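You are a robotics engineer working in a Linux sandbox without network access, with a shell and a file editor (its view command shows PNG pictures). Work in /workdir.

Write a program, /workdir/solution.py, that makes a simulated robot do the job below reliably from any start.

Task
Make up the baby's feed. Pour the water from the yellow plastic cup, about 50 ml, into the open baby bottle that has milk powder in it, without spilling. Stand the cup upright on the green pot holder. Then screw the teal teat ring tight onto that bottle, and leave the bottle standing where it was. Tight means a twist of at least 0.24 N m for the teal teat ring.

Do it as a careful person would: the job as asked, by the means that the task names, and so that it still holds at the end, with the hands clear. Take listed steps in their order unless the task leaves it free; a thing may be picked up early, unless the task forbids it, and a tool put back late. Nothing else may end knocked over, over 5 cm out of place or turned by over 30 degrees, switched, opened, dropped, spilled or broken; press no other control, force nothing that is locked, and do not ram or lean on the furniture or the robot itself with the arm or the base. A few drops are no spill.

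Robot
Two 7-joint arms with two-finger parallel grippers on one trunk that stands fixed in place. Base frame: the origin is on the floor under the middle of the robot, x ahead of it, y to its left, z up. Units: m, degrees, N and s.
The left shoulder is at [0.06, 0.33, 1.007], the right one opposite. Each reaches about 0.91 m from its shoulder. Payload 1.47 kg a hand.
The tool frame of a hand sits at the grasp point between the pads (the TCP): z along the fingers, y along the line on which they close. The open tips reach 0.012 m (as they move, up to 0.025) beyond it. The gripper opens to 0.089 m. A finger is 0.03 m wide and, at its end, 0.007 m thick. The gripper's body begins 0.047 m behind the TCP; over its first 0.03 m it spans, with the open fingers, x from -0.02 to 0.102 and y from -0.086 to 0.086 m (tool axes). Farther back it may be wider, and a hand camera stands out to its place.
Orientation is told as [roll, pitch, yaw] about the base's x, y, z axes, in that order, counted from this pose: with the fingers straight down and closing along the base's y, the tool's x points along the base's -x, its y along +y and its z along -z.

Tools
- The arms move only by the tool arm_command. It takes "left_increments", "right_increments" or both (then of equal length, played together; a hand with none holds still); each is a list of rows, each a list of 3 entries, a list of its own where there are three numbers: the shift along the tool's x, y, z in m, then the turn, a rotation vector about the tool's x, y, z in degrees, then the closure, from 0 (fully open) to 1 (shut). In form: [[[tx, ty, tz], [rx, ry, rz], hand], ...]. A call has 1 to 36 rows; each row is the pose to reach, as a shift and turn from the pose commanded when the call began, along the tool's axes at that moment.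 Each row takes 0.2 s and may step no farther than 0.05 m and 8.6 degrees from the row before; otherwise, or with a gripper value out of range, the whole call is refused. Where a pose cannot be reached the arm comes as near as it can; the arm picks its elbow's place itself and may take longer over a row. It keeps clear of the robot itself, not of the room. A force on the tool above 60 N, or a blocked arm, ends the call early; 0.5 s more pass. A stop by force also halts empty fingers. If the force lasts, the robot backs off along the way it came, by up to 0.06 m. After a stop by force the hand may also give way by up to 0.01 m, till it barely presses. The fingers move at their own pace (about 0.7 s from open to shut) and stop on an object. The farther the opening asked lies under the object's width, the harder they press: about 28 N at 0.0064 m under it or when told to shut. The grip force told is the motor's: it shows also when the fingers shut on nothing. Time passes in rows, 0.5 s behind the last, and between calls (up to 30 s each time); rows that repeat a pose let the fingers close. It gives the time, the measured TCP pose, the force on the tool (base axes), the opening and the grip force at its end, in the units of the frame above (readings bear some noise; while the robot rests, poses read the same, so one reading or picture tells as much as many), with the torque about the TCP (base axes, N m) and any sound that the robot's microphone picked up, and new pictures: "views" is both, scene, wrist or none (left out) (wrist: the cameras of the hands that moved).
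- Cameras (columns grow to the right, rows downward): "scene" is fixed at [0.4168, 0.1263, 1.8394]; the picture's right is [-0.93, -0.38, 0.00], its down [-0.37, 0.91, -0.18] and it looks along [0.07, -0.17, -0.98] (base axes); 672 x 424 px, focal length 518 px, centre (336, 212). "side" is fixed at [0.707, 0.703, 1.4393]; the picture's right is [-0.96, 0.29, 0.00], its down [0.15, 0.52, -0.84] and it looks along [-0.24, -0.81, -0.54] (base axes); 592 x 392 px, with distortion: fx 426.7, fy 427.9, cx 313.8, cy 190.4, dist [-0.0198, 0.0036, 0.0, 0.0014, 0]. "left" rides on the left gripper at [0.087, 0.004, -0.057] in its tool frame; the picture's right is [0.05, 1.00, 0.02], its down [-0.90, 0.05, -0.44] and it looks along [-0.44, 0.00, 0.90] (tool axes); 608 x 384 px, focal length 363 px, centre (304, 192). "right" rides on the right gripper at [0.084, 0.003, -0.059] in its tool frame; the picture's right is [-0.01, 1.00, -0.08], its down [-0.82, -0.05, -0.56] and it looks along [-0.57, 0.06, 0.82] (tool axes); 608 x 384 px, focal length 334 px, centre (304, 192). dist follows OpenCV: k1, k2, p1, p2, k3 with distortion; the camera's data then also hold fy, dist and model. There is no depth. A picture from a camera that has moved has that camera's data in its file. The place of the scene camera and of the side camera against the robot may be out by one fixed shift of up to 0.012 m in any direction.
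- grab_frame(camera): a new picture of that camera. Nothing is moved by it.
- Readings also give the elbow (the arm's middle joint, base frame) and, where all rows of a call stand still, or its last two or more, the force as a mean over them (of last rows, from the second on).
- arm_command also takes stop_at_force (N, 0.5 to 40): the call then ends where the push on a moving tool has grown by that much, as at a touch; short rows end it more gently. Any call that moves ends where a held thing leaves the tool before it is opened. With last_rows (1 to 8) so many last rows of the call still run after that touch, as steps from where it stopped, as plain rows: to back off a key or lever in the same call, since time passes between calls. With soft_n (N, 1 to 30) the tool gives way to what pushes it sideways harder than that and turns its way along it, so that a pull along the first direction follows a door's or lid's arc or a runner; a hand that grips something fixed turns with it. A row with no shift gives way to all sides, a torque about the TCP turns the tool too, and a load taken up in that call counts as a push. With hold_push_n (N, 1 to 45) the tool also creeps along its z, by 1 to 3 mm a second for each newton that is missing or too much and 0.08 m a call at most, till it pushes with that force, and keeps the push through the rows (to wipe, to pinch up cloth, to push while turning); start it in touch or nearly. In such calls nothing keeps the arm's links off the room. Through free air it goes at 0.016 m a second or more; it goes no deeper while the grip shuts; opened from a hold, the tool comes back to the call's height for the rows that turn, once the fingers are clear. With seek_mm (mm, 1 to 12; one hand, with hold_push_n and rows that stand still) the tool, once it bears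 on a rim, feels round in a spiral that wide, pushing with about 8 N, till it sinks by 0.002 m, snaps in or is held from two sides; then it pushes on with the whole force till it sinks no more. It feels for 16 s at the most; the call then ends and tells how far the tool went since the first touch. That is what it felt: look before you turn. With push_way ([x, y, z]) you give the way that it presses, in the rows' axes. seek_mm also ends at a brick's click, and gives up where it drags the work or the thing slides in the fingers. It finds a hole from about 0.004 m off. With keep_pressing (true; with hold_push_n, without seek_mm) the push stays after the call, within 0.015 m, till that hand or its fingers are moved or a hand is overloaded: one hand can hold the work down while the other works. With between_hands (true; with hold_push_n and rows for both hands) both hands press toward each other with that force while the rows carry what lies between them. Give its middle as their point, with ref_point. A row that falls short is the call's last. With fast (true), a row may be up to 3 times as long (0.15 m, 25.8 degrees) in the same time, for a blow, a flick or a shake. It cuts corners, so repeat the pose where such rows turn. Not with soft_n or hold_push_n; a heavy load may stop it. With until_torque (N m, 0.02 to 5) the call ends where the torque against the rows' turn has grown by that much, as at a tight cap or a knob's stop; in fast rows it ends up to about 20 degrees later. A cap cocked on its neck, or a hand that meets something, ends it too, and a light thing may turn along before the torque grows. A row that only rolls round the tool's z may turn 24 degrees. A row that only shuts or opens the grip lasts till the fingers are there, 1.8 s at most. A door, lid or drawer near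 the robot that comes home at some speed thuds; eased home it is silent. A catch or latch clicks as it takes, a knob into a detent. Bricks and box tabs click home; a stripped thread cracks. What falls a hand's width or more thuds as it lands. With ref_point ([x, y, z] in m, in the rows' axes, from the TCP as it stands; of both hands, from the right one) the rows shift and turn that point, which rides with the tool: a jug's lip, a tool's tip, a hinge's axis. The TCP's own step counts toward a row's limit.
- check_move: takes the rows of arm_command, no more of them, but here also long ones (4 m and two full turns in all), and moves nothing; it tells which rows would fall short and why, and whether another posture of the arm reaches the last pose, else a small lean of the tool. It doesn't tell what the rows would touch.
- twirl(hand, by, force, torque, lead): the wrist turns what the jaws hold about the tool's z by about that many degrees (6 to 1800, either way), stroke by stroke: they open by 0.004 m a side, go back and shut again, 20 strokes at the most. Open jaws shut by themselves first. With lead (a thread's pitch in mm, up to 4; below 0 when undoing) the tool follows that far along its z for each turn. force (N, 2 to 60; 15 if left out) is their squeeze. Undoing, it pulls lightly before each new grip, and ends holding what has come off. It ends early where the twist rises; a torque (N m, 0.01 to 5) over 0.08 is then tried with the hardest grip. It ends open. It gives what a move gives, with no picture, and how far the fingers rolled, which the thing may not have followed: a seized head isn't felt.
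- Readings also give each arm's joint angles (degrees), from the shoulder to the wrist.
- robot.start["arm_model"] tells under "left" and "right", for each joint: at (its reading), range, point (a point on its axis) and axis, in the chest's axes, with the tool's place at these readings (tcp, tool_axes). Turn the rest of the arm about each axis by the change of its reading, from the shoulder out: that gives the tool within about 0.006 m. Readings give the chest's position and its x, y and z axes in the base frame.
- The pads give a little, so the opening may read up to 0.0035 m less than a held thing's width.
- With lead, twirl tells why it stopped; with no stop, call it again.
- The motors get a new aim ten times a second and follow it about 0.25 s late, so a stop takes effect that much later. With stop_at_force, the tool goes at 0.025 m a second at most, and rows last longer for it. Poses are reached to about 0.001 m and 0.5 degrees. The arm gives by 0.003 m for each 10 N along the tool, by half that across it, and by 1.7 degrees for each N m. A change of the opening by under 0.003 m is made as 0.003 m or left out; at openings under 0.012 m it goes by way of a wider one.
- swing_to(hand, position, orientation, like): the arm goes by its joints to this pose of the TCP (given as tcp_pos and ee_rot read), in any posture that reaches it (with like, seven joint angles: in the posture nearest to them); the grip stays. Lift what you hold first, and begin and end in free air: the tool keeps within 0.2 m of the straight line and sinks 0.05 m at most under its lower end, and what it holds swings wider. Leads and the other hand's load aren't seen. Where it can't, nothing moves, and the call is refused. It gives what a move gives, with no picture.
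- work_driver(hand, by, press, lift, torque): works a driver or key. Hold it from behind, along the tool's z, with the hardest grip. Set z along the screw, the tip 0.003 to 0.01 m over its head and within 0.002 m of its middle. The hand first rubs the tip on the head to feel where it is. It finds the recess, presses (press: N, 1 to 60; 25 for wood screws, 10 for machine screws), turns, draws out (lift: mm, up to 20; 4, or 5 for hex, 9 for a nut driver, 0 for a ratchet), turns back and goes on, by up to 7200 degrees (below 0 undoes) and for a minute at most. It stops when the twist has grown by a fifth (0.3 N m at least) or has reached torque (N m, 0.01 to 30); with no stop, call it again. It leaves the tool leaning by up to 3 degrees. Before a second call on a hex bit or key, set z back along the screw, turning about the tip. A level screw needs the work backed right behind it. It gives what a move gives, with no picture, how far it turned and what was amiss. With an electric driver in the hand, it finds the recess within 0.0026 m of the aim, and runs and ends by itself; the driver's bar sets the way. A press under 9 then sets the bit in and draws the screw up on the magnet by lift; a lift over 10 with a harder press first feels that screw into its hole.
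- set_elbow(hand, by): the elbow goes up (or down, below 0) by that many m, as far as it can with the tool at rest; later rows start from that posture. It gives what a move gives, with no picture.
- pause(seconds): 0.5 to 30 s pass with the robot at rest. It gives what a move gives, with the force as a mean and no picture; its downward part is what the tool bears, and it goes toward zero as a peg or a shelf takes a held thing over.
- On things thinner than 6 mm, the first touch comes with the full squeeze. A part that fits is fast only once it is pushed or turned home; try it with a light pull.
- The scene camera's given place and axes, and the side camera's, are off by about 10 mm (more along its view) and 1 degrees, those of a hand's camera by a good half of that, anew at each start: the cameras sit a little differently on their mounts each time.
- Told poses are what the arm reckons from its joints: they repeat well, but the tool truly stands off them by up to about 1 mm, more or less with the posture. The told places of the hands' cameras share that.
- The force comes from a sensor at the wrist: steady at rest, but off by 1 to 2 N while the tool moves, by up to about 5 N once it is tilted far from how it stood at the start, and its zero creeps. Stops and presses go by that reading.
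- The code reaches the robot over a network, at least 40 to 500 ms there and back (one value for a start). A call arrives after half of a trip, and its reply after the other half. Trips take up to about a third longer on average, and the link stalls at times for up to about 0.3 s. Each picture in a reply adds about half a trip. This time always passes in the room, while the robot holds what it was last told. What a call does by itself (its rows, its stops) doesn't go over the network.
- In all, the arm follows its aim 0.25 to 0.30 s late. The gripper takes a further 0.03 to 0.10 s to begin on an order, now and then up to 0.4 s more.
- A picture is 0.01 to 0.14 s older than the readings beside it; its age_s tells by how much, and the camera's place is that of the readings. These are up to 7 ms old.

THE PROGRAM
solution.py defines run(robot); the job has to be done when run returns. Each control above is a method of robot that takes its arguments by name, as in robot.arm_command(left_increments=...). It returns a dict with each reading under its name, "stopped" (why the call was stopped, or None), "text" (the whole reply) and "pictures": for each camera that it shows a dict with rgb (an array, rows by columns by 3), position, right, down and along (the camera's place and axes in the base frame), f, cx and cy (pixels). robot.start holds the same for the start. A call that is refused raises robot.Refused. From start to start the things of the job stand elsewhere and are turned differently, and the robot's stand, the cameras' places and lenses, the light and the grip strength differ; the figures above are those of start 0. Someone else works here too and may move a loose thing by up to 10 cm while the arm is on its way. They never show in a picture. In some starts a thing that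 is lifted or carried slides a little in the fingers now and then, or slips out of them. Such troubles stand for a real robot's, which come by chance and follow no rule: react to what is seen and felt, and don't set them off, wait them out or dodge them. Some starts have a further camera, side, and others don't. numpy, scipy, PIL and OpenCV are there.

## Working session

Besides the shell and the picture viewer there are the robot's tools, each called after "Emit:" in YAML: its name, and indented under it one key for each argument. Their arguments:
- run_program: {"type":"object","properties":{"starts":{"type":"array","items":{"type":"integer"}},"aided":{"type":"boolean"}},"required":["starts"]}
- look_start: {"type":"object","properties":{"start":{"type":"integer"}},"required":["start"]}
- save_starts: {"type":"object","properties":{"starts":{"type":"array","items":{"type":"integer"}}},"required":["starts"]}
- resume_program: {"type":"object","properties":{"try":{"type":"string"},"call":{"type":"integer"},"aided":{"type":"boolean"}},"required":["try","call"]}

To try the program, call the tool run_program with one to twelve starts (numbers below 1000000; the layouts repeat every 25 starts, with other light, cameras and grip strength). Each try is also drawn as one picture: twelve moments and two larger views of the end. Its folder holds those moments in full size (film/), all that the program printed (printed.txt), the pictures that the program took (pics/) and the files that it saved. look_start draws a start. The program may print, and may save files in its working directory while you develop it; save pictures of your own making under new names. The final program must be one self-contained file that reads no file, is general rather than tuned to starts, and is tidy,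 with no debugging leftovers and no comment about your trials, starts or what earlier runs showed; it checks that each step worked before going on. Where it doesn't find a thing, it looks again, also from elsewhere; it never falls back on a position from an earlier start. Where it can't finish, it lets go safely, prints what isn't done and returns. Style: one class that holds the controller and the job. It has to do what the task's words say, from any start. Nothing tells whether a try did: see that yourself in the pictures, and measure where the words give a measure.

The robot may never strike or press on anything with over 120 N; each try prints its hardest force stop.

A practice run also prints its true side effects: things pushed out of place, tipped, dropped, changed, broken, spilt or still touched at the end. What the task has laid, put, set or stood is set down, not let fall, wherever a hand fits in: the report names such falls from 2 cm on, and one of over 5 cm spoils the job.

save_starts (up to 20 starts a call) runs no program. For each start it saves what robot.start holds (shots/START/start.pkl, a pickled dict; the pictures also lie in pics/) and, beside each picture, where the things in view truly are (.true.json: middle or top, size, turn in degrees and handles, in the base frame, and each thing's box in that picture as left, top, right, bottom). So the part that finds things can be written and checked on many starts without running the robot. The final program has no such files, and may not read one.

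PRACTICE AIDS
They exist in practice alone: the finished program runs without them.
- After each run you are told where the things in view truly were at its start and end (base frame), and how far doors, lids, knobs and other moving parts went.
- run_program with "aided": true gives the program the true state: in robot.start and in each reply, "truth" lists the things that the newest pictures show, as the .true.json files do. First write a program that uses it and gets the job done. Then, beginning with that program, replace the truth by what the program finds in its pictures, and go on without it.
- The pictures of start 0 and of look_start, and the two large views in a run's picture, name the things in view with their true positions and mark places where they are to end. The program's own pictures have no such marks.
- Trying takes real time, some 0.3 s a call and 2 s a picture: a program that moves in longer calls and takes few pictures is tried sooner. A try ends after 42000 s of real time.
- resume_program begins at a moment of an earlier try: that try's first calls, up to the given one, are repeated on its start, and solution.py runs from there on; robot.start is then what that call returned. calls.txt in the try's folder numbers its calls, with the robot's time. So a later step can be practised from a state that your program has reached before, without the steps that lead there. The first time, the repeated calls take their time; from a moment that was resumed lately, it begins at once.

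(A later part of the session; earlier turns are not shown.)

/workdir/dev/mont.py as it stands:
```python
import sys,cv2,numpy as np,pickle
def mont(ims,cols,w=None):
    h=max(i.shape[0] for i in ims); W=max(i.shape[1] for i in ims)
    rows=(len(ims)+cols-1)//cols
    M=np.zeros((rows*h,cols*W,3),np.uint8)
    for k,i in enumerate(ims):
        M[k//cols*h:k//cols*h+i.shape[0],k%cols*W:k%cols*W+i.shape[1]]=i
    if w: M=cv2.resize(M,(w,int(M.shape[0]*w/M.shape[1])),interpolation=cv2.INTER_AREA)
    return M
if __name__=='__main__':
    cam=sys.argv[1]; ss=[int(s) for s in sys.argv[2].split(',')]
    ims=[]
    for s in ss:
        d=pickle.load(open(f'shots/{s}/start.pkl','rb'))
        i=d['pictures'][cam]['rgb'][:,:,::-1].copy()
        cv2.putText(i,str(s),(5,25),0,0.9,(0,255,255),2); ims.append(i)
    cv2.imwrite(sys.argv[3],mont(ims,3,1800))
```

View /workdir/runs/036_start4014/film.png

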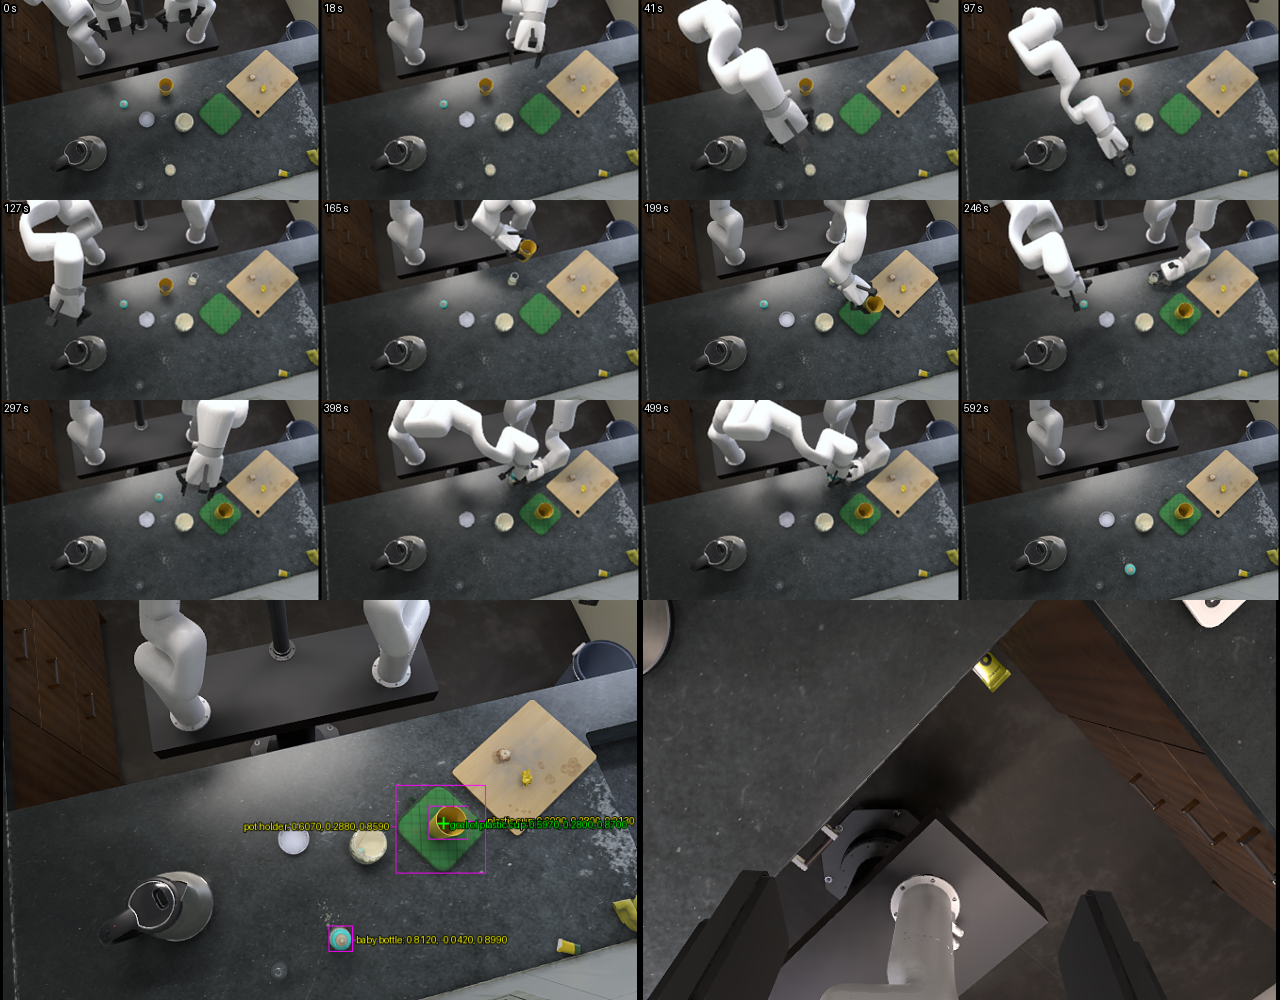

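```bash
cd /workdir && cat runs/036_start4014/printed.txt; ls runs/036_start4014; grep -n "lying" solution.py; grep -n "    def " solution.py | cut -c1-120
```

```text
Trouble: the ring slipped out of the right hand
The ring is tight at 0.45 N m after 794 degrees.
The feed is made up.
calls.txt
film
film.png
pics
printed.txt
solution.py
77:RIGHTING_DIPS = ((35, 115), (50, 120), (95, 25), (105, 30), (120, 40))  # to take a lying ring, and to let it go
166:        self.lying = {}  # for each thing that has fallen over: its axis
279:        return self.place[name], radius, height, self.lying.get(name, UP)
387:    def lying_poses(self, hand, name):
388:        """Poses across a lying cup or bottle, which then sits in the fingers as if it had been taken standing."""
389:        foot, axis = self.place[name], self.lying[name]
398:        """Poses across a lying ring, each with the load at a dip that tips the ring far enough to settle upright."""
399:        axis, radius = self.lying["ring"], OUTLINE["ring"][0][0]
411:        lying, poses = name in self.lying, self.grasp_poses(hand, name, grips)
412:        if lying:
413:            poses = self.righting_poses(hand) if name == "ring" else self.lying_poses(hand, name)
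416:            for wrist in [(0, 90, INWARD[hand] * (bearing - pose[3]))] if lying or pose[5] > 60 else WRIST_SEEDS:
883:    def lying_guesses(self, views, name):
903:        foot, axis = self.fit_loose(views, name, guesses + list(self.lying_guesses(views, name)))
905:            self.lying[name] = axis
962:        foot, axis = self.fit_loose(views, "ring", self.lying_guesses(views, "bottle"))
965:        self.lying["bottle"], self.bottle_shifted = along(angles_of(axis)[1]), True
966:        return foot - RING_HOME * self.lying["bottle"]
973:            return self.fit_resting(views, name, near, self.lying.get(name, UP))
975:            return self.fit_capped(views, near, self.lying.get(name, UP))
1139:        needed, self.place, self.lying = {"mat", "cup", "bottle"} | (set() if self.tight else {"ring"}), {}, {}
1276:        self.lying.pop(way.load.name, None)
1365:        if "cup" in self.lying:
1427:        if not self.capped and ("ring" in self.lying or not self.make_handy(False, True)):
1536:        return not self.holder(name) and name not in self.lying and distance(self.place[name], foot) < tolerance
156:    def __init__(self, robot):
178:    def arm_model(self, hand):
187:    def measured(self, hand, like=np.zeros(6)):
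191:    def posture(self, hand):
194:    def width(self, hand):
197:    def holder(self, name):
200:    def shoulder(self, hand):
203:    def polar(self, hand, points):
208:    def forward(self, hand, postures):
222:    def inverse(self, hand, postures, poses, rounds):
239:    def gripper_spheres(opening):
250:    def body(self, hand, postures, opening, load=None):
268:    def outside_cylinder(points, foot, radius, height, axis=UP):
275:    def cylinder_of(self, name):
281:    def room(self, points, ignore=()):
290:    def clearance(self, hand, postures, opening, ignore=(), load=None, partner=None):
308:    def trace(self, hand, postures, paths, opening, **surroundings):
334:    def trace_carry(self, hand, posture, paths, load, partner=None):
342:    def ranked(self, costs, **columns):
349:    def best(ways, sequel, tries):
361:    def retreat(self, hand, pose):
368:    def carry_path(self, hand, start, end, load, height):
376:    def headings(self, hand, foot, dip):
379:    def grasp_poses(self, hand, name, grips):
387:    def lying_poses(self, hand, name):
397:    def righting_poses(self, hand):
409:    def ways_to_grasp(self, hand, name, grips, partner=None):
429:    def ways_to_stand(self, hand, pose, posture, load, foot):
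444:    def pouring_pose(self, load, heading, side, height, tilt):
455:    def ways_to_pour(self, hand, pose, posture, load):
465:    def ways_to_cap(self, hand, pose, posture, load, holder_heading, partner=None):
482:    def plan_pouring(self):
484:        def pour_and_stand(grasp):
491:    def plan_shift(self, name, foot):
495:    def best_grasp(self, name, goals, sequel, tries):
500:    def ways_to_fetch_ring(self, hand, holder_heading, partner=None):
504:    def plan_capping(self):
506:        def fetch_ring(hold):
516:    def free_spots(self, name):
529:    def cost_if(self, plan, **places):
536:    def handier_spot(self, name, cost_at, cost_now):
551:    def look(self, camera, learn_cast=False):
554:    def view_of(self, camera, picture, learn_cast):
578:    def not_robot(self, view):
594:    def camera_pose(self, view, mount=None):
599:    def project(self, view, points):
604:    def back_project(self, view, pixels, level, mount=None):
609:    def covered(self, view, points):
614:    def sample(self, view, image, points):
619:    def flatten(self, view, image, grid):
628:    def grid(cell, level, x_range=MAP_X, y_range=MAP_Y):
632:    def coloured(view, name, strictness=1.0):
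636:    def texture(self, view, grid, cell, usable):
647:    def peak(scores):
661:    def matches(self, views, cell, half, reach):
681:    def calibrate(self, views):
683:        def disagreement(values, matches, spread):
697:    def surface_masks(self, views, grid, cell, counter):
699:        def blur(image, sigma=0.007):
712:        def weighted(index):
728:    def map_obstacles(self, views, middle):
766:    def votes(self, views, images, grid):
773:    def summits(scores, grid, gap, least):
780:    def marks(self, views, name, level, count):
791:    def lip_marks(self, views, count):
807:    def circles(outline, foot=0.0, axis=UP, count=72):
814:    def edge_pixels(self, view, name, foot, axis, slack):
833:    def fit_outline(self, views, name, stance, priors):
838:        def outside(values):
843:        def misfit(values, scale):
847:        def narrowing(values, scales):
863:    def fit_resting(self, views, name, near, axis=UP):
868:    def fit_loose(self, views, name, guesses):
870:        def stance(values):
883:    def lying_guesses(self, views, name):
898:    def find_loose(self, views, name):
910:    def lip_scores(self, views, feet):
922:    def fit_bottle(self, views, near, reach=0.02):
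930:    def likeliest_bottle(self, views, guesses, reach):
935:    def fit_mat(self, views):
946:    def ring_height(self):
950:    def fit_capped(self, views, near, axis=UP):
956:    def find_capped(self, views):
961:    def find_fallen_bottle(self, views):
968:    def refit(self, views, name, near):
978:    def find(self, views, name):
995:    def follow(self, hand, poses, **options):
1014:    def move(self, hand, waypoints, speed=0.2, spin=35, **options):
1026:    def grip(self, hand, opening):
1030:    def squeeze(self, hand, name):
1037:    def gripping(self, hand, name):
1040:    def check_load(self, hand):
1048:    def touch_down(self, hand, level, early=0.006, beyond=0.025):
1060:    def swing(self, hand, posture, stride=80):
1073:    def routes(self, hand, goal):
1092:    def travel(self, hand, goal):
1109:    def sweep(self, hand, middle, offset):
1125:    def survey(self):
1150:    def check(self, views, name, tolerance=0.012):
1157:    def ways_to_watch(self, hand, target):
1176:    def watch(self, hand, name):
1193:    def measure_cup(self, hand):
1198:        def stance(values):
1205:    def water_share(self, hand):
1214:    def measure_ring(self, hand):
1223:    def update_load(self, hand, view, stance, priors):
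1225:        def in_room(values):
1241:    def first(ways, purpose):
1246:    def state(self, hand):
1252:    def grasp(self, way):
1270:    def pick(self, way):
1278:    def release(self, hand):
1288:    def carry(self, hand, path):
1291:    def bring_over(self, hand, foot):
1298:    def set_down(self, hand, foot):
1309:    def shift(self, name, foot):
1316:    def clear_hands(self):
1328:    def put_aside(self, hand):
1339:    def make_handy(self, pouring, capping):
1341:        def cost_at(spot):
1352:    def bring_near(self, name):
1354:        def cost_at(bottle):
1364:    def pour(self):
1380:    def tilt_to(self, hand, option, tilt, rate):
1389:    def drain(self, hand, option):
1396:    def empty_cup(self, hand, option):
1413:    def stand_cup(self):
1426:    def cap(self):
1447:    def find_neck(self, hand, heading):
1458:    def seat(self, hand):
1460:        def height():
1483:    def twist(self, hand):
1487:    def regrip_ring(self, hand, heading):
1499:    def turn_ring(self, hand, angle, step, **options):
1510:    def screw(self, hand, heading):
1529:    def unscrew(self, hand, heading):
1535:    def stands_at(self, name, foot, tolerance):
1538:    def work(self):
1551:    def return_bottle(self):
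1559:    def succeeds(self, step):
1567:    def run(self):
```

```bash
cd /workdir && sed -n 805,993p solution.py
```

```text
    @staticmethod
    def circles(outline, foot=0.0, axis=UP, count=72):
        """Points on a body of revolution that stands on a foot, along an axis."""
        first = np.cross(axis, np.eye(3)[np.argmin(np.abs(axis))])
        first /= np.linalg.norm(first)
        spokes = along(np.arange(count) * 360 / count) @ [first, np.cross(axis, first), axis]
        return np.vstack([radius * spokes + height * axis for radius, height in outline]) + foot

    def edge_pixels(self, view, name, foot, axis, slack):
        """Pixels on the outer edge of the thing's colour near where it is expected, except where it is cut off."""
        (low_radius, low), *_, (high_radius, high) = PAINTED[name]
        widened = ((low_radius + slack, low - slack), (high_radius + slack, high + slack))
        region = self.covered(view, self.circles(widened, foot, axis)) * view["clear"]
        if name == "ring":
            region *= 1 - self.covered(view, self.circles(TEAT, foot, axis))
        chroma = np.float32(view["hsv"][..., 1]) * view["hsv"][..., 2] * region * self.coloured(view, name, 0.72)
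        patch = opened(chroma > np.maximum(0.45 * cv2.dilate(chroma, disc(3)), 0.08 * chroma.max()), 2)
        if patch.sum() < max(60, 0.1 * region.sum()):
            return np.zeros((0, 2))
        pixels = np.vstack(cv2.findContours(patch, cv2.RETR_EXTERNAL, cv2.CHAIN_APPROX_NONE)[0])[:, 0]
        columns, rows = pixels.T
        down, right = np.gradient(cv2.GaussianBlur(patch.astype(np.float32), (0, 0), 1.5))
        spokes = pixels - self.project(view, foot + high * axis / 2)
        outer = right[rows, columns] * spokes[:, 0] + down[rows, columns] * spokes[:, 1] < -0.1 * np.hypot(*spokes.T)
        pixels = pixels[outer & (cv2.erode(region, disc(3), borderValue=0)[rows, columns] > 0)]
        return pixels[::max(3, len(pixels) // 80)]

    def fit_outline(self, views, name, stance, priors):
        """Values for which the foot and axis stance(values) give the thing's outline in the views, or None.

        Also gives how many edge pixels bear them out.
        """
        def outside(values):
            points = self.circles(PAINTED[name], *stance(values))
            return np.hstack([(pixels @ ways - (self.project(view, points) @ ways).max(0)).max(1) / tolerance
                              for view, pixels, tolerance in zip(views, edges, tolerances) if len(pixels)])

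        def misfit(values, scale):
            gaps = outside(values) / scale
            return np.r_[gaps / np.sqrt(1 + gaps ** 2 / 4), values / priors]

        def narrowing(values, scales):
            for scale in scales:
                fit = least_squares(misfit, values, args=(scale,), x_scale=priors, max_nfev=25, ftol=1e-5)
                values = fit.x
            return fit

        ways, values = along(np.arange(0, 360, 3.0))[:, :2].T, np.zeros(len(priors))
        tolerances = [0.5 + 0.0004 * view["f"] / np.linalg.norm(stance(values)[0] - view["origin"]) for view in views]
        for slack, schedules in ((0.015, ((1,), (8, 3, 1))), (0.006, ((1,),))):
            edges = [self.edge_pixels(view, name, *stance(values), slack) for view in views]
            if sum(map(len, edges)) < 15:
                return None, 0
            values = min((narrowing(values, scales) for scales in schedules), key=lambda fit: fit.cost).x
        on_outline = np.abs(outside(values)) < 2
        return (values, on_outline.sum()) if on_outline.mean() > LEAST_FIT[name] else (None, 0)

    def fit_resting(self, views, name, near, axis=UP):
        """The foot of a painted thing that rests at the level and along the axis given, or None."""
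        shift, _ = self.fit_outline(views, name, lambda values: (near + values, axis), np.array([0.05, 0.05, 0.0005]))
        return None if shift is None else near + np.r_[shift[:2], 0]

    def fit_loose(self, views, name, guesses):
        """Foot (or None) and axis of a painted thing, from guesses at its middle and axis when it is at rest."""
        def stance(values):
            axis = Rotation.from_rotvec(values[3:]).apply(guess)
            return middle + values[:3] - PAINTED[name][-1][1] / 2 * axis, axis

        fits = [(0, None, UP)]
        for middle, guess in guesses:
            values, support = self.fit_outline(views, name, stance, np.array([0.05, 0.05, 0.01, 0.3, 0.3, 0.3]))
            if support:
                foot, axis = stance(values)
                at_rest = abs(values[2]) < 0.006 and abs(axis[2] - guess[2]) < 0.1
                fits.append((support * (1 + at_rest), foot, UP if axis[2] > 0.93 else axis))
        return max(fits, key=lambda fit: fit[0])[1:]

    def lying_guesses(self, views, name):
        """Middles and axes with which the painted part of a thing on its side would match the views."""
        part, tilt, height, outline = LYING[name]
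        axes = along(np.arange(0, 360, 15)) * np.sin(np.radians(tilt)) + UP * np.cos(np.radians(tilt))
        shapes = np.array([self.circles(outline, 0, axis, 12) for axis in axes])
        masks = [self.coloured(view, part) for view in views]
        if part == "ring":
            masks = [(view["white"] > np.median(view["white"]) + 0.3) & ~mask for view, mask in zip(views, masks)]
        for near in self.marks(views, part, self.top + height - np.mean(MARK[part][0]), 3):
            middle = np.r_[near[:2], self.top + height]
            votes = sum(self.sample(view, mask, middle + shapes).sum(1) for view, mask in zip(views, masks))
            yield middle, axes[votes.argmax()]
            if part == "cup":
                yield middle, axes[votes.argmax()] * [-1, -1, 1]

    def find_loose(self, views, name):
        """The foot of the cup or the ring, which may stand, also on something flat, or lie on its side; or None."""
        middle = self.top + PAINTED[name][-1][1] / 2
        guesses = [(np.r_[near[:2], middle + base], UP)
                   for near in self.marks(views, name, self.top + 0.008, 3) for base in (0, MAT_HEIGHT)]
        foot, axis = self.fit_loose(views, name, guesses + list(self.lying_guesses(views, name)))
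        if axis is not UP:
            self.lying[name] = axis
        elif foot is not None and foot[2] < self.top + 0.008:
            return self.fit_resting(views, name, np.r_[foot[:2], self.top])
        return foot

    def lip_scores(self, views, feet):
        """How well the views show the white lip of a bottle that stands on each of these feet."""
        total, count = 0, 0.05 * len(views)
        for view in views:
            rings = [feet[:, None] + self.circles([(radius, LIP_HEIGHT)], count=24)
                     for radius in (LIP_INSIDE - 0.002, (LIP_INSIDE + LIP_OUTSIDE) / 2, LIP_OUTSIDE + 0.002)]
            inside, lip, outside = (self.sample(view, view["white"], ring) for ring in rings)
            clear = self.sample(view, cv2.erode(view["clear"], disc(5), borderValue=0), rings[1])
            total += (clear * (np.tanh((lip - inside) / 0.3) + np.tanh((lip - outside) / 0.3)) / 2).mean(1)
            count += clear.mean(1)
        return total / np.maximum(count, 0.8)

    def fit_bottle(self, views, near, reach=0.02):
        """The open bottle's place within reach of a guess, and its score."""
        for cell, reach in ((0.001, reach), (0.0002, 0.002)):
            feet = (near + self.grid(cell, 0, (-reach, reach), (-reach, reach))).reshape(-1, 3)
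            scores = self.lip_scores(views, feet)
            near = feet[scores > scores.max() - 0.002].mean(0) if cell < 0.001 else feet[scores.argmax()]
        return near, scores.max()

    def likeliest_bottle(self, views, guesses, reach):
        """The open bottle's place near one of the guesses, or None. Few views have to show it the more clearly."""
        fits = [self.fit_bottle(views, near, reach) for near in guesses]
        return max(fits + [(None, 0.28 + 0.18 / np.sqrt(len(views)))], key=lambda fit: fit[1])[0]

    def fit_mat(self, views):
        """The middle of the square pot holder's top, or None."""
        grid = self.grid(CELL / 2, self.top + MAT_HEIGHT)
        green = opened(self.votes(views, [self.coloured(view, "mat") for view in views], grid) > 0.35, 5)
        outlines = cv2.findContours(green, cv2.RETR_EXTERNAL, cv2.CHAIN_APPROX_SIMPLE)[0]
        if not outlines:
            return None
        (column, row), sides, _ = cv2.minAreaRect(max(outlines, key=cv2.contourArea))
        square = min(sides) * CELL / 2 > 0.12 and max(sides) < 1.15 * min(sides)
        return grid[0, 0] + np.array([row, column, 0]) * CELL / 2 if square else None

    def ring_height(self):
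        """Where the foot of a ring on the bottle is, over the bottle's foot."""
        return RING_HOME if self.tight else max(RING_HOME, RING_SEATED - THREAD_LEAD * self.ring_turn / 360)

    def fit_capped(self, views, near, axis=UP):
        """The place, near a guess, of a bottle with the ring on its neck, or None."""
        foot = near + self.ring_height() * axis
        shift, _ = self.fit_outline(views, "ring", lambda values: (foot + values, axis), np.array([0.05, 0.05, 0.002]))
        return None if shift is None else near + np.r_[shift[:2], 0]

    def find_capped(self, views):
        fits = (self.fit_capped(views, np.r_[near[:2], self.top])
                for near in self.marks(views, "ring", self.top + self.ring_height(), 3))
        return next((place for place in fits if place is not None), None)

    def find_fallen_bottle(self, views):
        foot, axis = self.fit_loose(views, "ring", self.lying_guesses(views, "bottle"))
        if abs(axis[2]) > 0.4:
            return None
        self.lying["bottle"], self.bottle_shifted = along(angles_of(axis)[1]), True
        return foot - RING_HOME * self.lying["bottle"]

    def refit(self, views, name, near):
        """Where the views show a thing close to a place, resting as it did, or None."""
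        if name == "mat":
            return self.fit_mat(views)
        if name != "bottle":
            return self.fit_resting(views, name, near, self.lying.get(name, UP))
        if self.capped:
            return self.fit_capped(views, near, self.lying.get(name, UP))
        return self.likeliest_bottle(views, [near], 0.02)

    def find(self, views, name):
        """Where the views show a thing, or None. Notes its axis if it has fallen over."""
        if name == "mat":
            return self.fit_mat(views)
        if name == "jar":
            return next(self.marks(views, name, self.top, 1), None)
        if name == "bottle" and self.capped:
            place = self.find_capped(views)
            return self.find_fallen_bottle(views) if place is None and self.tight else place
        if name == "bottle":
            return self.likeliest_bottle(views, self.lip_marks(views, 5), 0.006)
        if name == "ring" and self.capped:
            return self.place["bottle"] + self.ring_height() * UP
        return self.find_loose(views, name)

    # ---------------------------------------------------------------- motion
```

```bash
cd /workdir && sed -n 385,428p solution.py; sed -n 1109,1156p solution.py; sed -n 1250,1280p solution.py; sed -n 1424,1447p solution.py; sed -n 1535,1581p solution.py
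```

```text
                yield pose, load_of(name, foot, pose, dip)

    def lying_poses(self, hand, name):
        """Poses across a lying cup or bottle, which then sits in the fingers as if it had been taken standing."""
        foot, axis = self.place[name], self.lying[name]
        bearing, (tilt, azimuth) = self.polar(hand, foot)[0], angles_of(axis)
        heading = bearing + wrap(azimuth - bearing)
        for (dip, height, short), roll in itertools.product(LYING_GRIPS[name], (0, 15, -15)):
            outward = axes_of([0, 0, 0, heading, roll, 0])[:, 0]
            pose = np.r_[foot + height * axis + short * outward, heading, roll, dip + tilt]
            yield pose, load_of(name, foot, pose, dip)

    def righting_poses(self, hand):
        """Poses across a lying ring, each with the load at a dip that tips the ring far enough to settle upright."""
        axis, radius = self.lying["ring"], OUTLINE["ring"][0][0]
        band = self.place["ring"] + RING_BAND * axis
        bearing, (tilt, azimuth) = self.polar(hand, band)[0], angles_of(axis)
        for dip, farthest in RIGHTING_DIPS:
            last = np.clip(farthest, dip - tilt, dip + tilt)
            lean = np.radians(tilt - abs(last - dip))
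            pose = np.r_[band, bearing + wrap(azimuth + 180 * (dip < 90) - bearing), 0, dip]
            foot = BAND_IN_HAND - upright(last) * (radius * np.sin(lean) + RING_BAND * np.cos(lean))
            yield shifted(pose, -axes_of(pose) @ BAND_IN_HAND), SimpleNamespace(name="ring", foot=foot, dip=last)

    def ways_to_grasp(self, hand, name, grips, partner=None):
        paths, seeds, loads = [], [], []
        lying, poses = name in self.lying, self.grasp_poses(hand, name, grips)
        if lying:
            poses = self.righting_poses(hand) if name == "ring" else self.lying_poses(hand, name)
        for pose, load in poses:
            bearing = self.polar(hand, pose[:3] - 0.25 * axes_of(pose)[:, 2])[0]
            for wrist in [(0, 90, INWARD[hand] * (bearing - pose[3]))] if lying or pose[5] > 60 else WRIST_SEEDS:
                paths.append(self.retreat(hand, pose))
                seeds.append(np.radians([INWARD[hand] * bearing, 20, 0, 90, *wrist]))
                loads.append(load)
        paths = np.array(paths)
        postures, _ = self.inverse(hand, np.array(seeds), paths[:, 0], 25)
        distinct = np.unique(np.c_[paths[:, 0], np.round(postures[:, 4] / 1.5)], axis=0, return_index=True)[1]
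        paths, postures = paths[distinct], postures[distinct]
        entries, costs = self.trace(hand, postures, paths, APPROACH_OPENING[name], ignore=[name], partner=partner)
        costs += entries ** 2 @ TWIST_COST + np.abs(paths[:, 0, 5] - grips[0][0]) / 100
        return self.ranked(costs, hand=[hand] * len(paths), path=paths[:, ::-1], entry=entries, posture=postures,
                           load=[loads[index] for index in distinct])

    def sweep(self, hand, middle, offset):
        """Pictures of the counter round the work from one hand, taken high over it."""
        views, inward = [], INWARD[hand]
        toward = min(inward * self.polar(hand, middle)[0], 48) + offset
        for bearing, reach, height, turn, dip in SURVEY:
            bearing += toward
            x, y, _ = self.shoulder(hand) + reach * along(inward * bearing)
            pose = np.array([x, y, height, inward * (bearing + turn), 0, dip])
            try:
                self.swing(hand, self.inverse(hand, np.radians([bearing, 0, 0, 90, 0, 60, -turn]), pose, 30)[0][0], 180)
            except self.robot.Refused:
                continue
            views.append(self.look(hand, learn_cast=True))
        self.swing(hand, PARKED, 180)
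        return views

    def survey(self):
        """With both hands empty, find the things and the obstacles; each time from somewhat other places."""
        for hand in HANDS:
            self.swing(hand, PARKED, 180)
        views = [self.look("scene", learn_cast=True)]
        seen = [self.fit_mat(views), *self.marks(views, "ring", self.top, 1)]
        seen = [place for place in seen if place is not None] or [np.array([np.mean(MAP_X), 0, 0])]
        offset = self.random.uniform(-12, 4) if self.surveys else 0
        self.surveys += 1
        for hand in HANDS:
            views += self.sweep(hand, np.mean(seen, 0), offset)
        self.calibrate(views)
        self.capped = self.tight or self.poured and self.find_capped(views) is not None
        self.ring_turn *= self.capped
        needed, self.place, self.lying = {"mat", "cup", "bottle"} | (set() if self.tight else {"ring"}), {}, {}
        for name in ("mat", "cup", "bottle", "jar") + (() if self.tight else ("ring",)):
            place = self.find(views, name)
            if place is not None:
                self.place[name] = place
        self.map_obstacles(views, np.mean(seen, 0))
        if needed - self.place.keys():
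            raise RuntimeError("not found: " + ", ".join(sorted(needed - self.place.keys())))
        if not self.bottle_shifted:
            self.home = self.place["bottle"]

    def check(self, views, name, tolerance=0.012):
        """Take over where fresh views show a thing, unless it has gone from its place."""
        place = self.refit(views, name, self.place[name])
        if place is None or distance(place, self.place[name]) > tolerance:
            raise RuntimeError(f"the {name} is not where it was expected")
        self.place[name] = place

        return pose, self.posture(hand), self.held[hand]

    def grasp(self, way):
        hand, name = way.hand, way.load.name
        self.travel(hand, way.entry)
        self.grip(hand, APPROACH_OPENING[name])
        if np.isinf(self.trace(hand, self.posture(hand), [way.path], self.opening[hand], ignore=[name])[1][0]):
            raise RuntimeError(f"the {hand} arm cannot go on to the {name} from this posture")
        (hover, back, end), planned, views = way.path, self.place[name], []
        for waypoints in ([hover, (hover + back) / 2], [back]):
            self.move(hand, waypoints)
            views.append(self.look(hand))
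            self.check(views[-1:], name)
        self.check(views, name)
        end = shifted(end, self.place[name] - planned)
        self.astride[hand] = name
        if self.move(hand, self.retreat(hand, end)[1::-1], 0.06, stop_at_force=8):
            raise RuntimeError(f"the {hand} hand touched something on its way to the {name}")
        self.squeeze(hand, name)

    def pick(self, way):
        self.grasp(way)
        del self.astride[way.hand]
        self.held[way.hand] = way.load
        self.bottle_shifted |= way.load.name == "bottle"
        self.capped &= way.load.name != "ring"
        self.lying.pop(way.load.name, None)

    def release(self, hand):
        """Open the fingers and draw them back. Gives a view of what they let go, taken on the way out."""
        self.grip(hand, APPROACH_OPENING[self.astride[hand]])
        self.travel(hand, PARKED)

    def cap(self):
        if not self.capped and ("ring" in self.lying or not self.make_handy(False, True)):
            self.bring_near("ring")
            self.make_handy(False, True)
        hold = self.first([self.plan_capping()], "screw the ring on")
        holder, hand, heading = hold.hand, OTHER[hold.hand], hold.path[-1, 3]
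        self.grasp(hold)
        grasp = self.first(self.ways_to_fetch_ring(hand, heading), "fetch the ring")
        if self.ring_turn > 0:
            self.grasp(grasp)
        else:
            self.pick(grasp)
            self.carry(hand, self.first(self.ways_to_cap(hand, *self.state(hand), heading), "bring the ring").path)
            heading = self.aim[hand][3]
            self.seat(hand)
        self.screw(hand, heading)
        self.release(hand)
        self.travel(hand, PARKED)
        self.check([self.release(holder)], "bottle")
        self.travel(holder, PARKED)

    def find_neck(self, hand, heading):
    def stands_at(self, name, foot, tolerance):
        return not self.holder(name) and name not in self.lying and distance(self.place[name], foot) < tolerance

    def work(self):
        """Do, in order, the steps that are still open."""
        self.survey()
        if not self.poured:
            self.pour()
        if not self.stands_at("cup", self.place["mat"], 0.04):
            self.cup_stood = False
            self.stand_cup()
        self.cup_stood = True
        if not self.tight:
            self.cap()
        self.return_bottle()

    def return_bottle(self):
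        for _ in range(3):
            if not self.bottle_shifted or self.stands_at("bottle", self.home, 0.01):
                self.bottle_shifted = False
                return
            self.shift("bottle", self.home)
        raise RuntimeError("the bottle is not back at its place")

    def succeeds(self, step):
        try:
            step()
        except (RuntimeError, ValueError, LookupError, ArithmeticError, cv2.error, self.robot.Refused) as trouble:
            print("Trouble:", trouble)
            return False
        return True

    def run(self):
        for step in [self.work] * ATTEMPTS + [self.return_bottle]:
            if self.succeeds(step):
                break
            if self.distances is not None and not any(self.succeeds(self.clear_hands) for _ in range(ATTEMPTS)):
                break
        steps = {"pouring the water": self.poured, "standing the cup on the pot holder": self.cup_stood,
                 "screwing the ring tight": self.tight, "putting the bottle back": not self.bottle_shifted,
                 "letting go": not self.held and not self.astride}
        undone = [step for step, done in steps.items() if not done]
        print("Not done: " + ", ".join(undone) if undone else "The feed is made up.")


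def run(robot):
    FeedMaker(robot).run()
```

```bash
cd /workdir && cat dev/tv.py | head -80; ls runs/035_start2007/pics | grep png | tr '\n' ' '; ls dev
```

```text
import sys,pickle,glob,types,time; sys.path.insert(0,'dev')
from mont import mont
import numpy as np
np.set_printoptions(precision=1,suppress=True,linewidth=220)
exec(''.join(open(f).read() for f in sorted(glob.glob('dev/src/*.py'))))
MAT_HEIGHT=0.012
if not hasattr(FeedMaker,'body'): FeedMaker.body=lambda s,h,q,w:(s.forward(h,q)[2],np.full(7,.08))
NAMES={'cup':'plastic cup','bottle':'baby bottle','ring':'teal teat ring','jar':'milk powder jar','mat':'pot holder'}
def foot(t): return np.array([*t['centre'][:2],t['foot_top_z'][0]])
def load(run,n=None):
    S=[p for p in pickle.load(open(run+'/shots.pkl','rb')) if p['cam']!='side'][:n]; T,start=pickle.load(open(run+'/truth.pkl','rb'))
    f=FeedMaker(types.SimpleNamespace(start=start)); V=[]
    for p in S: f.readings=p['read']; V.append(f.view_of(p['cam'],p,True))
    try: f.top,f.mount=pickle.load(open(run+'/cal.pkl','rb'))
    except FileNotFoundError: f.calibrate(V); pickle.dump((f.top,f.mount),open(run+'/cal.pkl','wb'))
    f.T=T; f.true={k:foot(T[n]) for k,n in NAMES.items() if n in T}
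    return f,V
RUNS=[r[:-8] for _,r in sorted({int(r[14:-8])%25:r for r in sorted(glob.glob('runs/*/map.pkl'))}.items())]
def loadmap(run):
    T,start=pickle.load(open(run+'/truth.pkl','rb')); f=FeedMaker(types.SimpleNamespace(start=start))
    f.top,f.mount=pickle.load(open(run+'/cal.pkl','rb')); f.place,f.distances,f.from_edge=pickle.load(open(run+'/map.pkl','rb')); f.distances=f.distances.astype(np.float32)
    f.readings=dict(start,**{h+'_joint angles':np.degrees(PARKED) for h in HANDS}); f.T=T
    return f
def why(f,hand,q,path,opening,**kw):
    "first reason for which a single path fails"
    path=np.array(path)
    for leg in range(1,len(path)):
        for t in np.linspace(0,1,12)[1:]:
            pose=path[leg-1]+(path[leg]-path[leg-1])*t; r,e=f.inverse(hand,q,pose,4); d=np.degrees(r[0]); g=f.clearance(hand,r,opening,**kw)[0]
            lo,hi=np.degrees(f.arms[hand]['range']); lo[3],hi[3]=ELBOW_RANGE; m=np.minimum(d-lo,hi-d)
            if e[0]>.002 or g<.004 or m.min()<3:
                c,ra=f.body(hand,r,opening,kw.get('load')); ig=list(kw.get('ignore',()))+([kw['load'].name] if kw.get('load') else []); gg=(f.room(c,ig)-ra)[0,:-2]
                return None,'leg%d %.1f e%.0f gap%.0f(room %.0f sph%d) J%d=%d'%(leg,t,e[0]*1e3,g*1e3,gg.min()*1e3,gg.argmin(),m.argmin()+1,d[m.argmin()])
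            q=r
    return q,'ok %s'%np.degrees(q[0]).astype(int).tolist()
def replay(run):
    run='runs/'+run.replace('_','_start'); f,V=load(run,19); f.S=pickle.load(open(run+'/shots.pkl','rb')); f.place=pickle.load(open(run+'/map.pkl','rb'))[0]
    def view(i):
        p=f.S[i]; f.readings=p['read']; f.T.update({t['name']:t for t in p['truth'] or []}); return dict(f.view_of(p['cam'],p,False),rgb=p['rgb'])
    f.view=view; f.V=V; return f
def overlay(f,v,name,foot,axis):
    im=np.clip(v['rgb'],0,255).astype(np.uint8)[:,:,::-1].copy(); P=f.project(v,f.circles(PAINTED[name],foot,axis))
    for u in P: cv2.circle(im,tuple(np.clip(u,-999,999).round().astype(int)),1,(0,0,255),-1)
    for u in f.edge_pixels(v,name,foot,axis,.007):
        cv2.circle(im,tuple(u.round().astype(int)),1,(255,0,0),-1)
    cv2.drawContours(im,cv2.findContours(v['clear'].astype(np.uint8),1,1)[0],-1,(0,255,0)); return im
def drawmap(f,scale=3):
    H=(np.asarray(f.distances,np.float32)<1e-4).sum(0); im=cv2.applyColorMap(np.clip(H*11,0,255).astype(np.uint8),cv2.COLORMAP_TURBO); im[H==0]=255; im[f.from_edge<0]=200
    im=cv2.resize(im,None,fx=scale,fy=scale,interpolation=0)
    px=lambda p:(int((p[1]-MAP_Y[0])/CELL*scale),int((p[0]-MAP_X[0])/CELL*scale))
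    for n,p in f.place.items(): cv2.circle(im,px(p),int((OUTLINE[n][1][0] if n in OUTLINE else .08)/CELL*scale),{'cup':(0,200,255),'bottle':(0,0,255),'ring':(200,200,0),'jar':(90,90,90),'mat':(0,150,0)}[n],2)
    for h in HANDS: cv2.circle(im,px(f.shoulder(h)),8,(0,0,0),-1)
    return im
000_left.png 000_right.png 000_scene.png 000_side.png 004_scene.png 006_left.png 008_left.png 011_left.png 013_left.png 016_left.png 018_left.png 021_left.png 023_left.png 026_left.png 030_right.png 032_right.png 034_right.png 037_right.png 039_right.png 042_right.png 044_right.png 047_right.png 049_right.png 058_left.png 060_left.png 065_scene.png 067_right.png 069_left.png 074_left.png 077_left.png 084_left.png 087_left.png 097_left.png 102_scene.png 104_left.png 106_left.png 108_left.png 110_left.png 113_left.png 115_left.png 117_left.png 120_left.png 122_left.png 125_right.png 128_right.png 130_right.png 132_right.png 134_right.png 137_right.png 139_right.png 141_right.png 143_right.png 150_left.png 152_left.png 158_scene.png 163_right.png 168_left.png 173_left.png NOTES.md
base0.py
build.sh
crops.py
e1.py
e2.py
e3.py
e4.py
e5.py
e6.py
e7.py
ed.py
exp_pour.py
exp_rec.py
exp_rec_old.py
fin.py
keys.py
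kin0.py
l22.pkl
lying.pkl
m1.png
m2.png
mk1.txt
mk2.txt
mock.py
mock2.py
mock3.py
mont.py
moved.py
pics.py
queue.txt
raw.sh
rec_survey.py
recorder.py
scen.py
src
src_026
src_027
src_029
src_030
src_033
src_034
src_035
t1.py
t2.py
t3.py
t4.py
tab.py
tmap.py
tplan.py
tseat.py
tsplash.py
tv.py
vis0.py
vis1.py
```

```bash
cd /workdir && sed -n 1,176p solution.py
```

```text
"""Make up a baby's feed: pour the cup into the bottle, stand the cup on the pot holder, screw the teat ring on.

A pose is [x, y, z, heading, roll, dip] in metres and degrees: the fingers point along the heading and `dip`
under the horizon, with the camera on top, and the hand is then rolled about the heading. A path is an array of
poses, a posture is seven joint angles in radians, and a thing's place is the middle of its foot.
"""
import itertools
import warnings
from types import SimpleNamespace

import cv2
import numpy as np
from scipy import ndimage
from scipy.optimize import least_squares
from scipy.spatial.distance import cdist
from scipy.spatial.transform import Rotation

warnings.filterwarnings("ignore", "Gimbal lock")  # any of the equivalent angles will do

HANDS = ("left", "right")
CAMERAS = HANDS + ("scene",)
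OTHER = {"left": "right", "right": "left"}
INWARD = {"left": -1, "right": 1}  # the way round the vertical in which the first joint counts
UP = np.array([0.0, 0.0, 1.0])
FINGERS_DOWN = np.diag([-1.0, 1.0, -1.0])
FINGERS_AHEAD = np.array([[0.0, 0.0, 1.0], [0.0, -1.0, 0.0], [1.0, 0.0, 0.0]])
OPEN = 0.0887
MOST_ROWS, ROW_SECONDS = 36, 0.2
SQUEEZE, TOUCH_FORCE = 0.016, 4.0
CAMERA_ON_HAND = (0.088, 0.0, -0.058)
FINGER_SPHERES = 10
MAST = (-0.06, 0.0)
ELBOW_RANGE, MOST_LEAN_BACK = (28, 178), 75
REACH, REACH_FROM_ABOVE = 0.92, 0.71
PARKED = np.radians([-50, -30, 0, 97, 0, 97, 0])
LIFTS = np.radians([[0, -12, 0, 0, 0, 0, 0], [0, -25, 0, 0, 0, 0, 0]])

# Views of the counter: bearing from the work (inward), reach, height, heading from the bearing (inward), dip.
SURVEY = ((-62, 0.48, 1.27, 0, 48), (-42, 0.58, 1.27, 0, 48), (-28, 0.62, 1.20, 55, 60), (-16, 0.68, 1.27, 0, 52),
          (-10, 0.42, 1.20, 0, 35), (0, 0.63, 1.17, -45, 75), (12, 0.56, 1.25, 0, 52),
          (5, 0.32, 1.25, 140, 90), (-50, 0.27, 1.25, 165, 90))
MAP_X, MAP_Y, MAP_HEIGHT, CELL = (0.0, 1.2), (-0.95, 0.95), 0.23, 0.005
USUAL_COUNTER = 0.85  # only seeds the search for the counter's height

# Outlines as (radius, height) from the foot up.
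OUTLINE = {"cup": ((0.027, 0.0), (0.0365, 0.1)),
           "bottle": ((0.0265, 0.0), (0.0265, 0.092)),
           "ring": ((0.023, 0.0), (0.023, 0.054)),
           "jar": ((0.049, 0.0), (0.049, 0.1))}
PAINTED = {"cup": OUTLINE["cup"], "ring": ((0.0228, 0.0), (0.023, 0.011), (0.0205, 0.0175))}
LIP_INSIDE, LIP_OUTSIDE, LIP_HEIGHT = 0.0155, 0.0187, 0.092
TEAT = ((0.017, 0.018), (0.016, 0.03), (0.008, 0.056))
MAT_HEIGHT = 0.012
# Colours as (least hue, most hue, least saturation, most saturation, least brightness).
COLOUR = {"cup": (20, 62, 0.5, 1, 30), "ring": (145, 205, 0.3, 1, 30), "mat": (85, 145, 0.24, 1, 30),
          "jar": (12, 65, 0.1, 0.32, 120)}
# Marks as (heights at which the colour shows, radius that it fills, radius at which it has ended).
MARK = {"cup": ((0.05, 0.085), 0.03, 0.06), "ring": ((0.008,), 0.02, 0.03), "jar": ((0.025, 0.045), 0.035, 0.06)}
# Things on their side as (painted part, tilt of the axis, height of that part's middle, an outline from that middle
# on that shows which way they point: the cup's wall, the teat, the milk).
LYING = {"cup": ("cup", 84.6, 0.0316, ((0.025, -0.047), (0.034, 0.047))),
         "ring": ("ring", 115, 0.024, ((0, 0.016), (0, 0.022), (0, 0.028))),
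         "bottle": ("ring", 90, 0.0265, ((0, 0.022), (0, 0.028), (0.012, -0.05), (0.012, -0.07)))}
LEAST_FIT = {"cup": 0.35, "ring": 0.6}  # the share of a thing's edge pixels that has to lie on its outline

# Grips as (dip, height over the foot, how far the TCP stays short of the axis), and the openings that go with them.
GRIPS = {"cup": ((20, 0.057, 0.006), (26, 0.059, 0.008)), "ring": ((90, 0.0228, 0.0), (62, 0.0265, -0.004)),
         "bottle": ((20, 0.048, 0.004), (33, 0.048, 0.005), (55, 0.068, 0.003))}
STEADYING_GRIPS = ((8, 0.052, 0.006), (0, 0.063, 0.005))
LYING_GRIPS = {"cup": ((0, 0.077, 0.004), (10, 0.06, 0.006), (26, 0.059, 0.008), (42, 0.075, 0.004)),
               "bottle": ((10, 0.057, 0.007), (20, 0.048, 0.007), (33, 0.048, 0.007), (48, 0.062, 0.007))}
APPROACH_OPENING = {"cup": OPEN, "bottle": 0.08, "ring": 0.07}
GRIP_WIDTH = {"cup": 0.067, "bottle": 0.05, "ring": 0.045}
GRIP_RANGE = {"cup": (0.054, 0.077), "bottle": (0.042, 0.057), "ring": (0.04, 0.05)}
WRIST_SEEDS = ((0, 0, 0), (70, 60, -70), (-70, 60, 70), (130, 60, -140), (-130, 60, 140))
HOVER, STAND_OFF, CARRY_HEIGHTS = 0.23, 0.07, (0.04, 0.075, 0.125, 0.22)
RIGHTING_DIPS = ((35, 115), (50, 120), (95, 25), (105, 30), (120, 40))  # to take a lying ring, and to let it go
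RING_LOOSE, RING_BAND, BAND_IN_HAND = 0.056, 0.0055, np.array([-0.002, 0.0, 0.01])
EASY_COST, SHIFT_COST, TWIST_COST = 3.0, 4.0, np.array([0, 0, 0.15, 0, 0.04, 0, 0.02])
FLOW_TILT, FULL_TILT, POURING_RATE = 56, 110, 12
LIP_BACK, LIP_OVER = 0.008, 0.004  # where the cup's lip is while the water runs, from the middle of the mouth
RING_HOVER, RING_SEATED, RING_HOME = 0.12, 0.085, 0.079  # heights of the ring's foot over the bottle's
THREAD_LEAD, LEAST_TURN, MOST_TURN = 0.003, 500, 1500
STROKE, STROKE_HEIGHT, TIGHT_TORQUE, LEAST_TORQUE = 70, 0.025, 0.4, 0.3
ATTEMPTS = 6


def axes_of(poses):
    """Tool axes (as columns) of one pose or of an array of poses."""
    angles = np.asarray(poses, float)[..., 3:]
    turns = Rotation.from_euler("ZXY", angles.reshape(-1, 3), degrees=True).as_matrix()
    return turns.reshape(angles.shape + (3,)) @ FINGERS_AHEAD


def pose_of(position, axes, like=np.zeros(6)):
    """The pose with these tool axes; of its two spellings, the one whose roll is on the same side of 90 as like's."""
    heading, roll, dip = Rotation.from_matrix(axes @ FINGERS_AHEAD.T).as_euler("ZXY", degrees=True)
    if abs(like[4]) > 60 and abs(wrap(heading - like[3])) > 90:
        heading, roll, dip = wrap(np.array([heading + 180, 180 - roll, dip + 180]))
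    return np.r_[position, heading, roll, dip]


def along(heading):
    heading = np.radians(heading)
    return np.stack([np.cos(heading), np.sin(heading), 0 * heading], -1)


def angles_of(axis):
    """How far an axis is tilted, and toward which heading."""
    return np.degrees([np.arccos(axis[2]), np.arctan2(axis[1], axis[0])])


def distance(first, second):
    """Distance over the counter, without the height."""
    return np.linalg.norm(np.asarray(first)[..., :2] - np.asarray(second)[..., :2], axis=-1)


def shifted(pose, shift):
    return pose + np.r_[shift, 0, 0, 0]


def upright(dip):
    """The upward direction in the frame of a tool that dips by so much."""
    return axes_of([0, 0, 0, 0, 0, dip])[2]


def load_of(name, foot, pose, dip):
    return SimpleNamespace(name=name, foot=(foot - pose[:3]) @ axes_of(pose), dip=dip)


def foot_of(pose, load):
    return pose[:3] + axes_of(pose) @ load.foot


def standing_pose(load, foot, heading):
    """The pose in which a load stands on a place: upright, unless it is held so low that the hand would touch."""
    pose = np.r_[foot, heading, 0, max(load.dip, 38 + 500 * load.foot @ upright(load.dip))]
    return shifted(pose, -axes_of(pose) @ load.foot)


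def wrap(degrees):
    return (degrees + 180) % 360 - 180


def disc(radius):
    return cv2.getStructuringElement(cv2.MORPH_ELLIPSE, (2 * radius + 1,) * 2)


def opened(mask, radius):
    return cv2.morphologyEx(mask.astype(np.uint8), cv2.MORPH_OPEN, disc(radius))


class FeedMaker:
    """The controller and the job. A step that did not work raises RuntimeError, and the job takes it up anew."""

    def __init__(self, robot):
        self.robot = robot
        self.readings = robot.start
        self.arms = {hand: self.arm_model(hand) for hand in HANDS}
        self.aim = {hand: self.measured(hand) for hand in HANDS}
        self.opening = dict.fromkeys(HANDS, OPEN)
        self.mount = {camera: np.zeros(6) for camera in CAMERAS}
        self.casts = {camera: [] for camera in CAMERAS}
        self.top = USUAL_COUNTER
        self.place = {}
        self.lying = {}  # for each thing that has fallen over: its axis
        self.distances = self.from_edge = None
        self.held = {}  # for each hand that carries a thing: its name, its foot in the tool frame, its upright dip
        self.astride = {}  # for each hand whose fingers stand round a thing at rest: its name
        self.surveys = 0
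        self.home, self.bottle_shifted, self.bottle_turn = None, False, 0.0
        self.ring_turn = 0.0
        self.poured = self.cup_stood = self.capped = self.tight = False
        self.random = np.random.default_rng(0)

    # ---------------------------------------------------------------- kinematics
```

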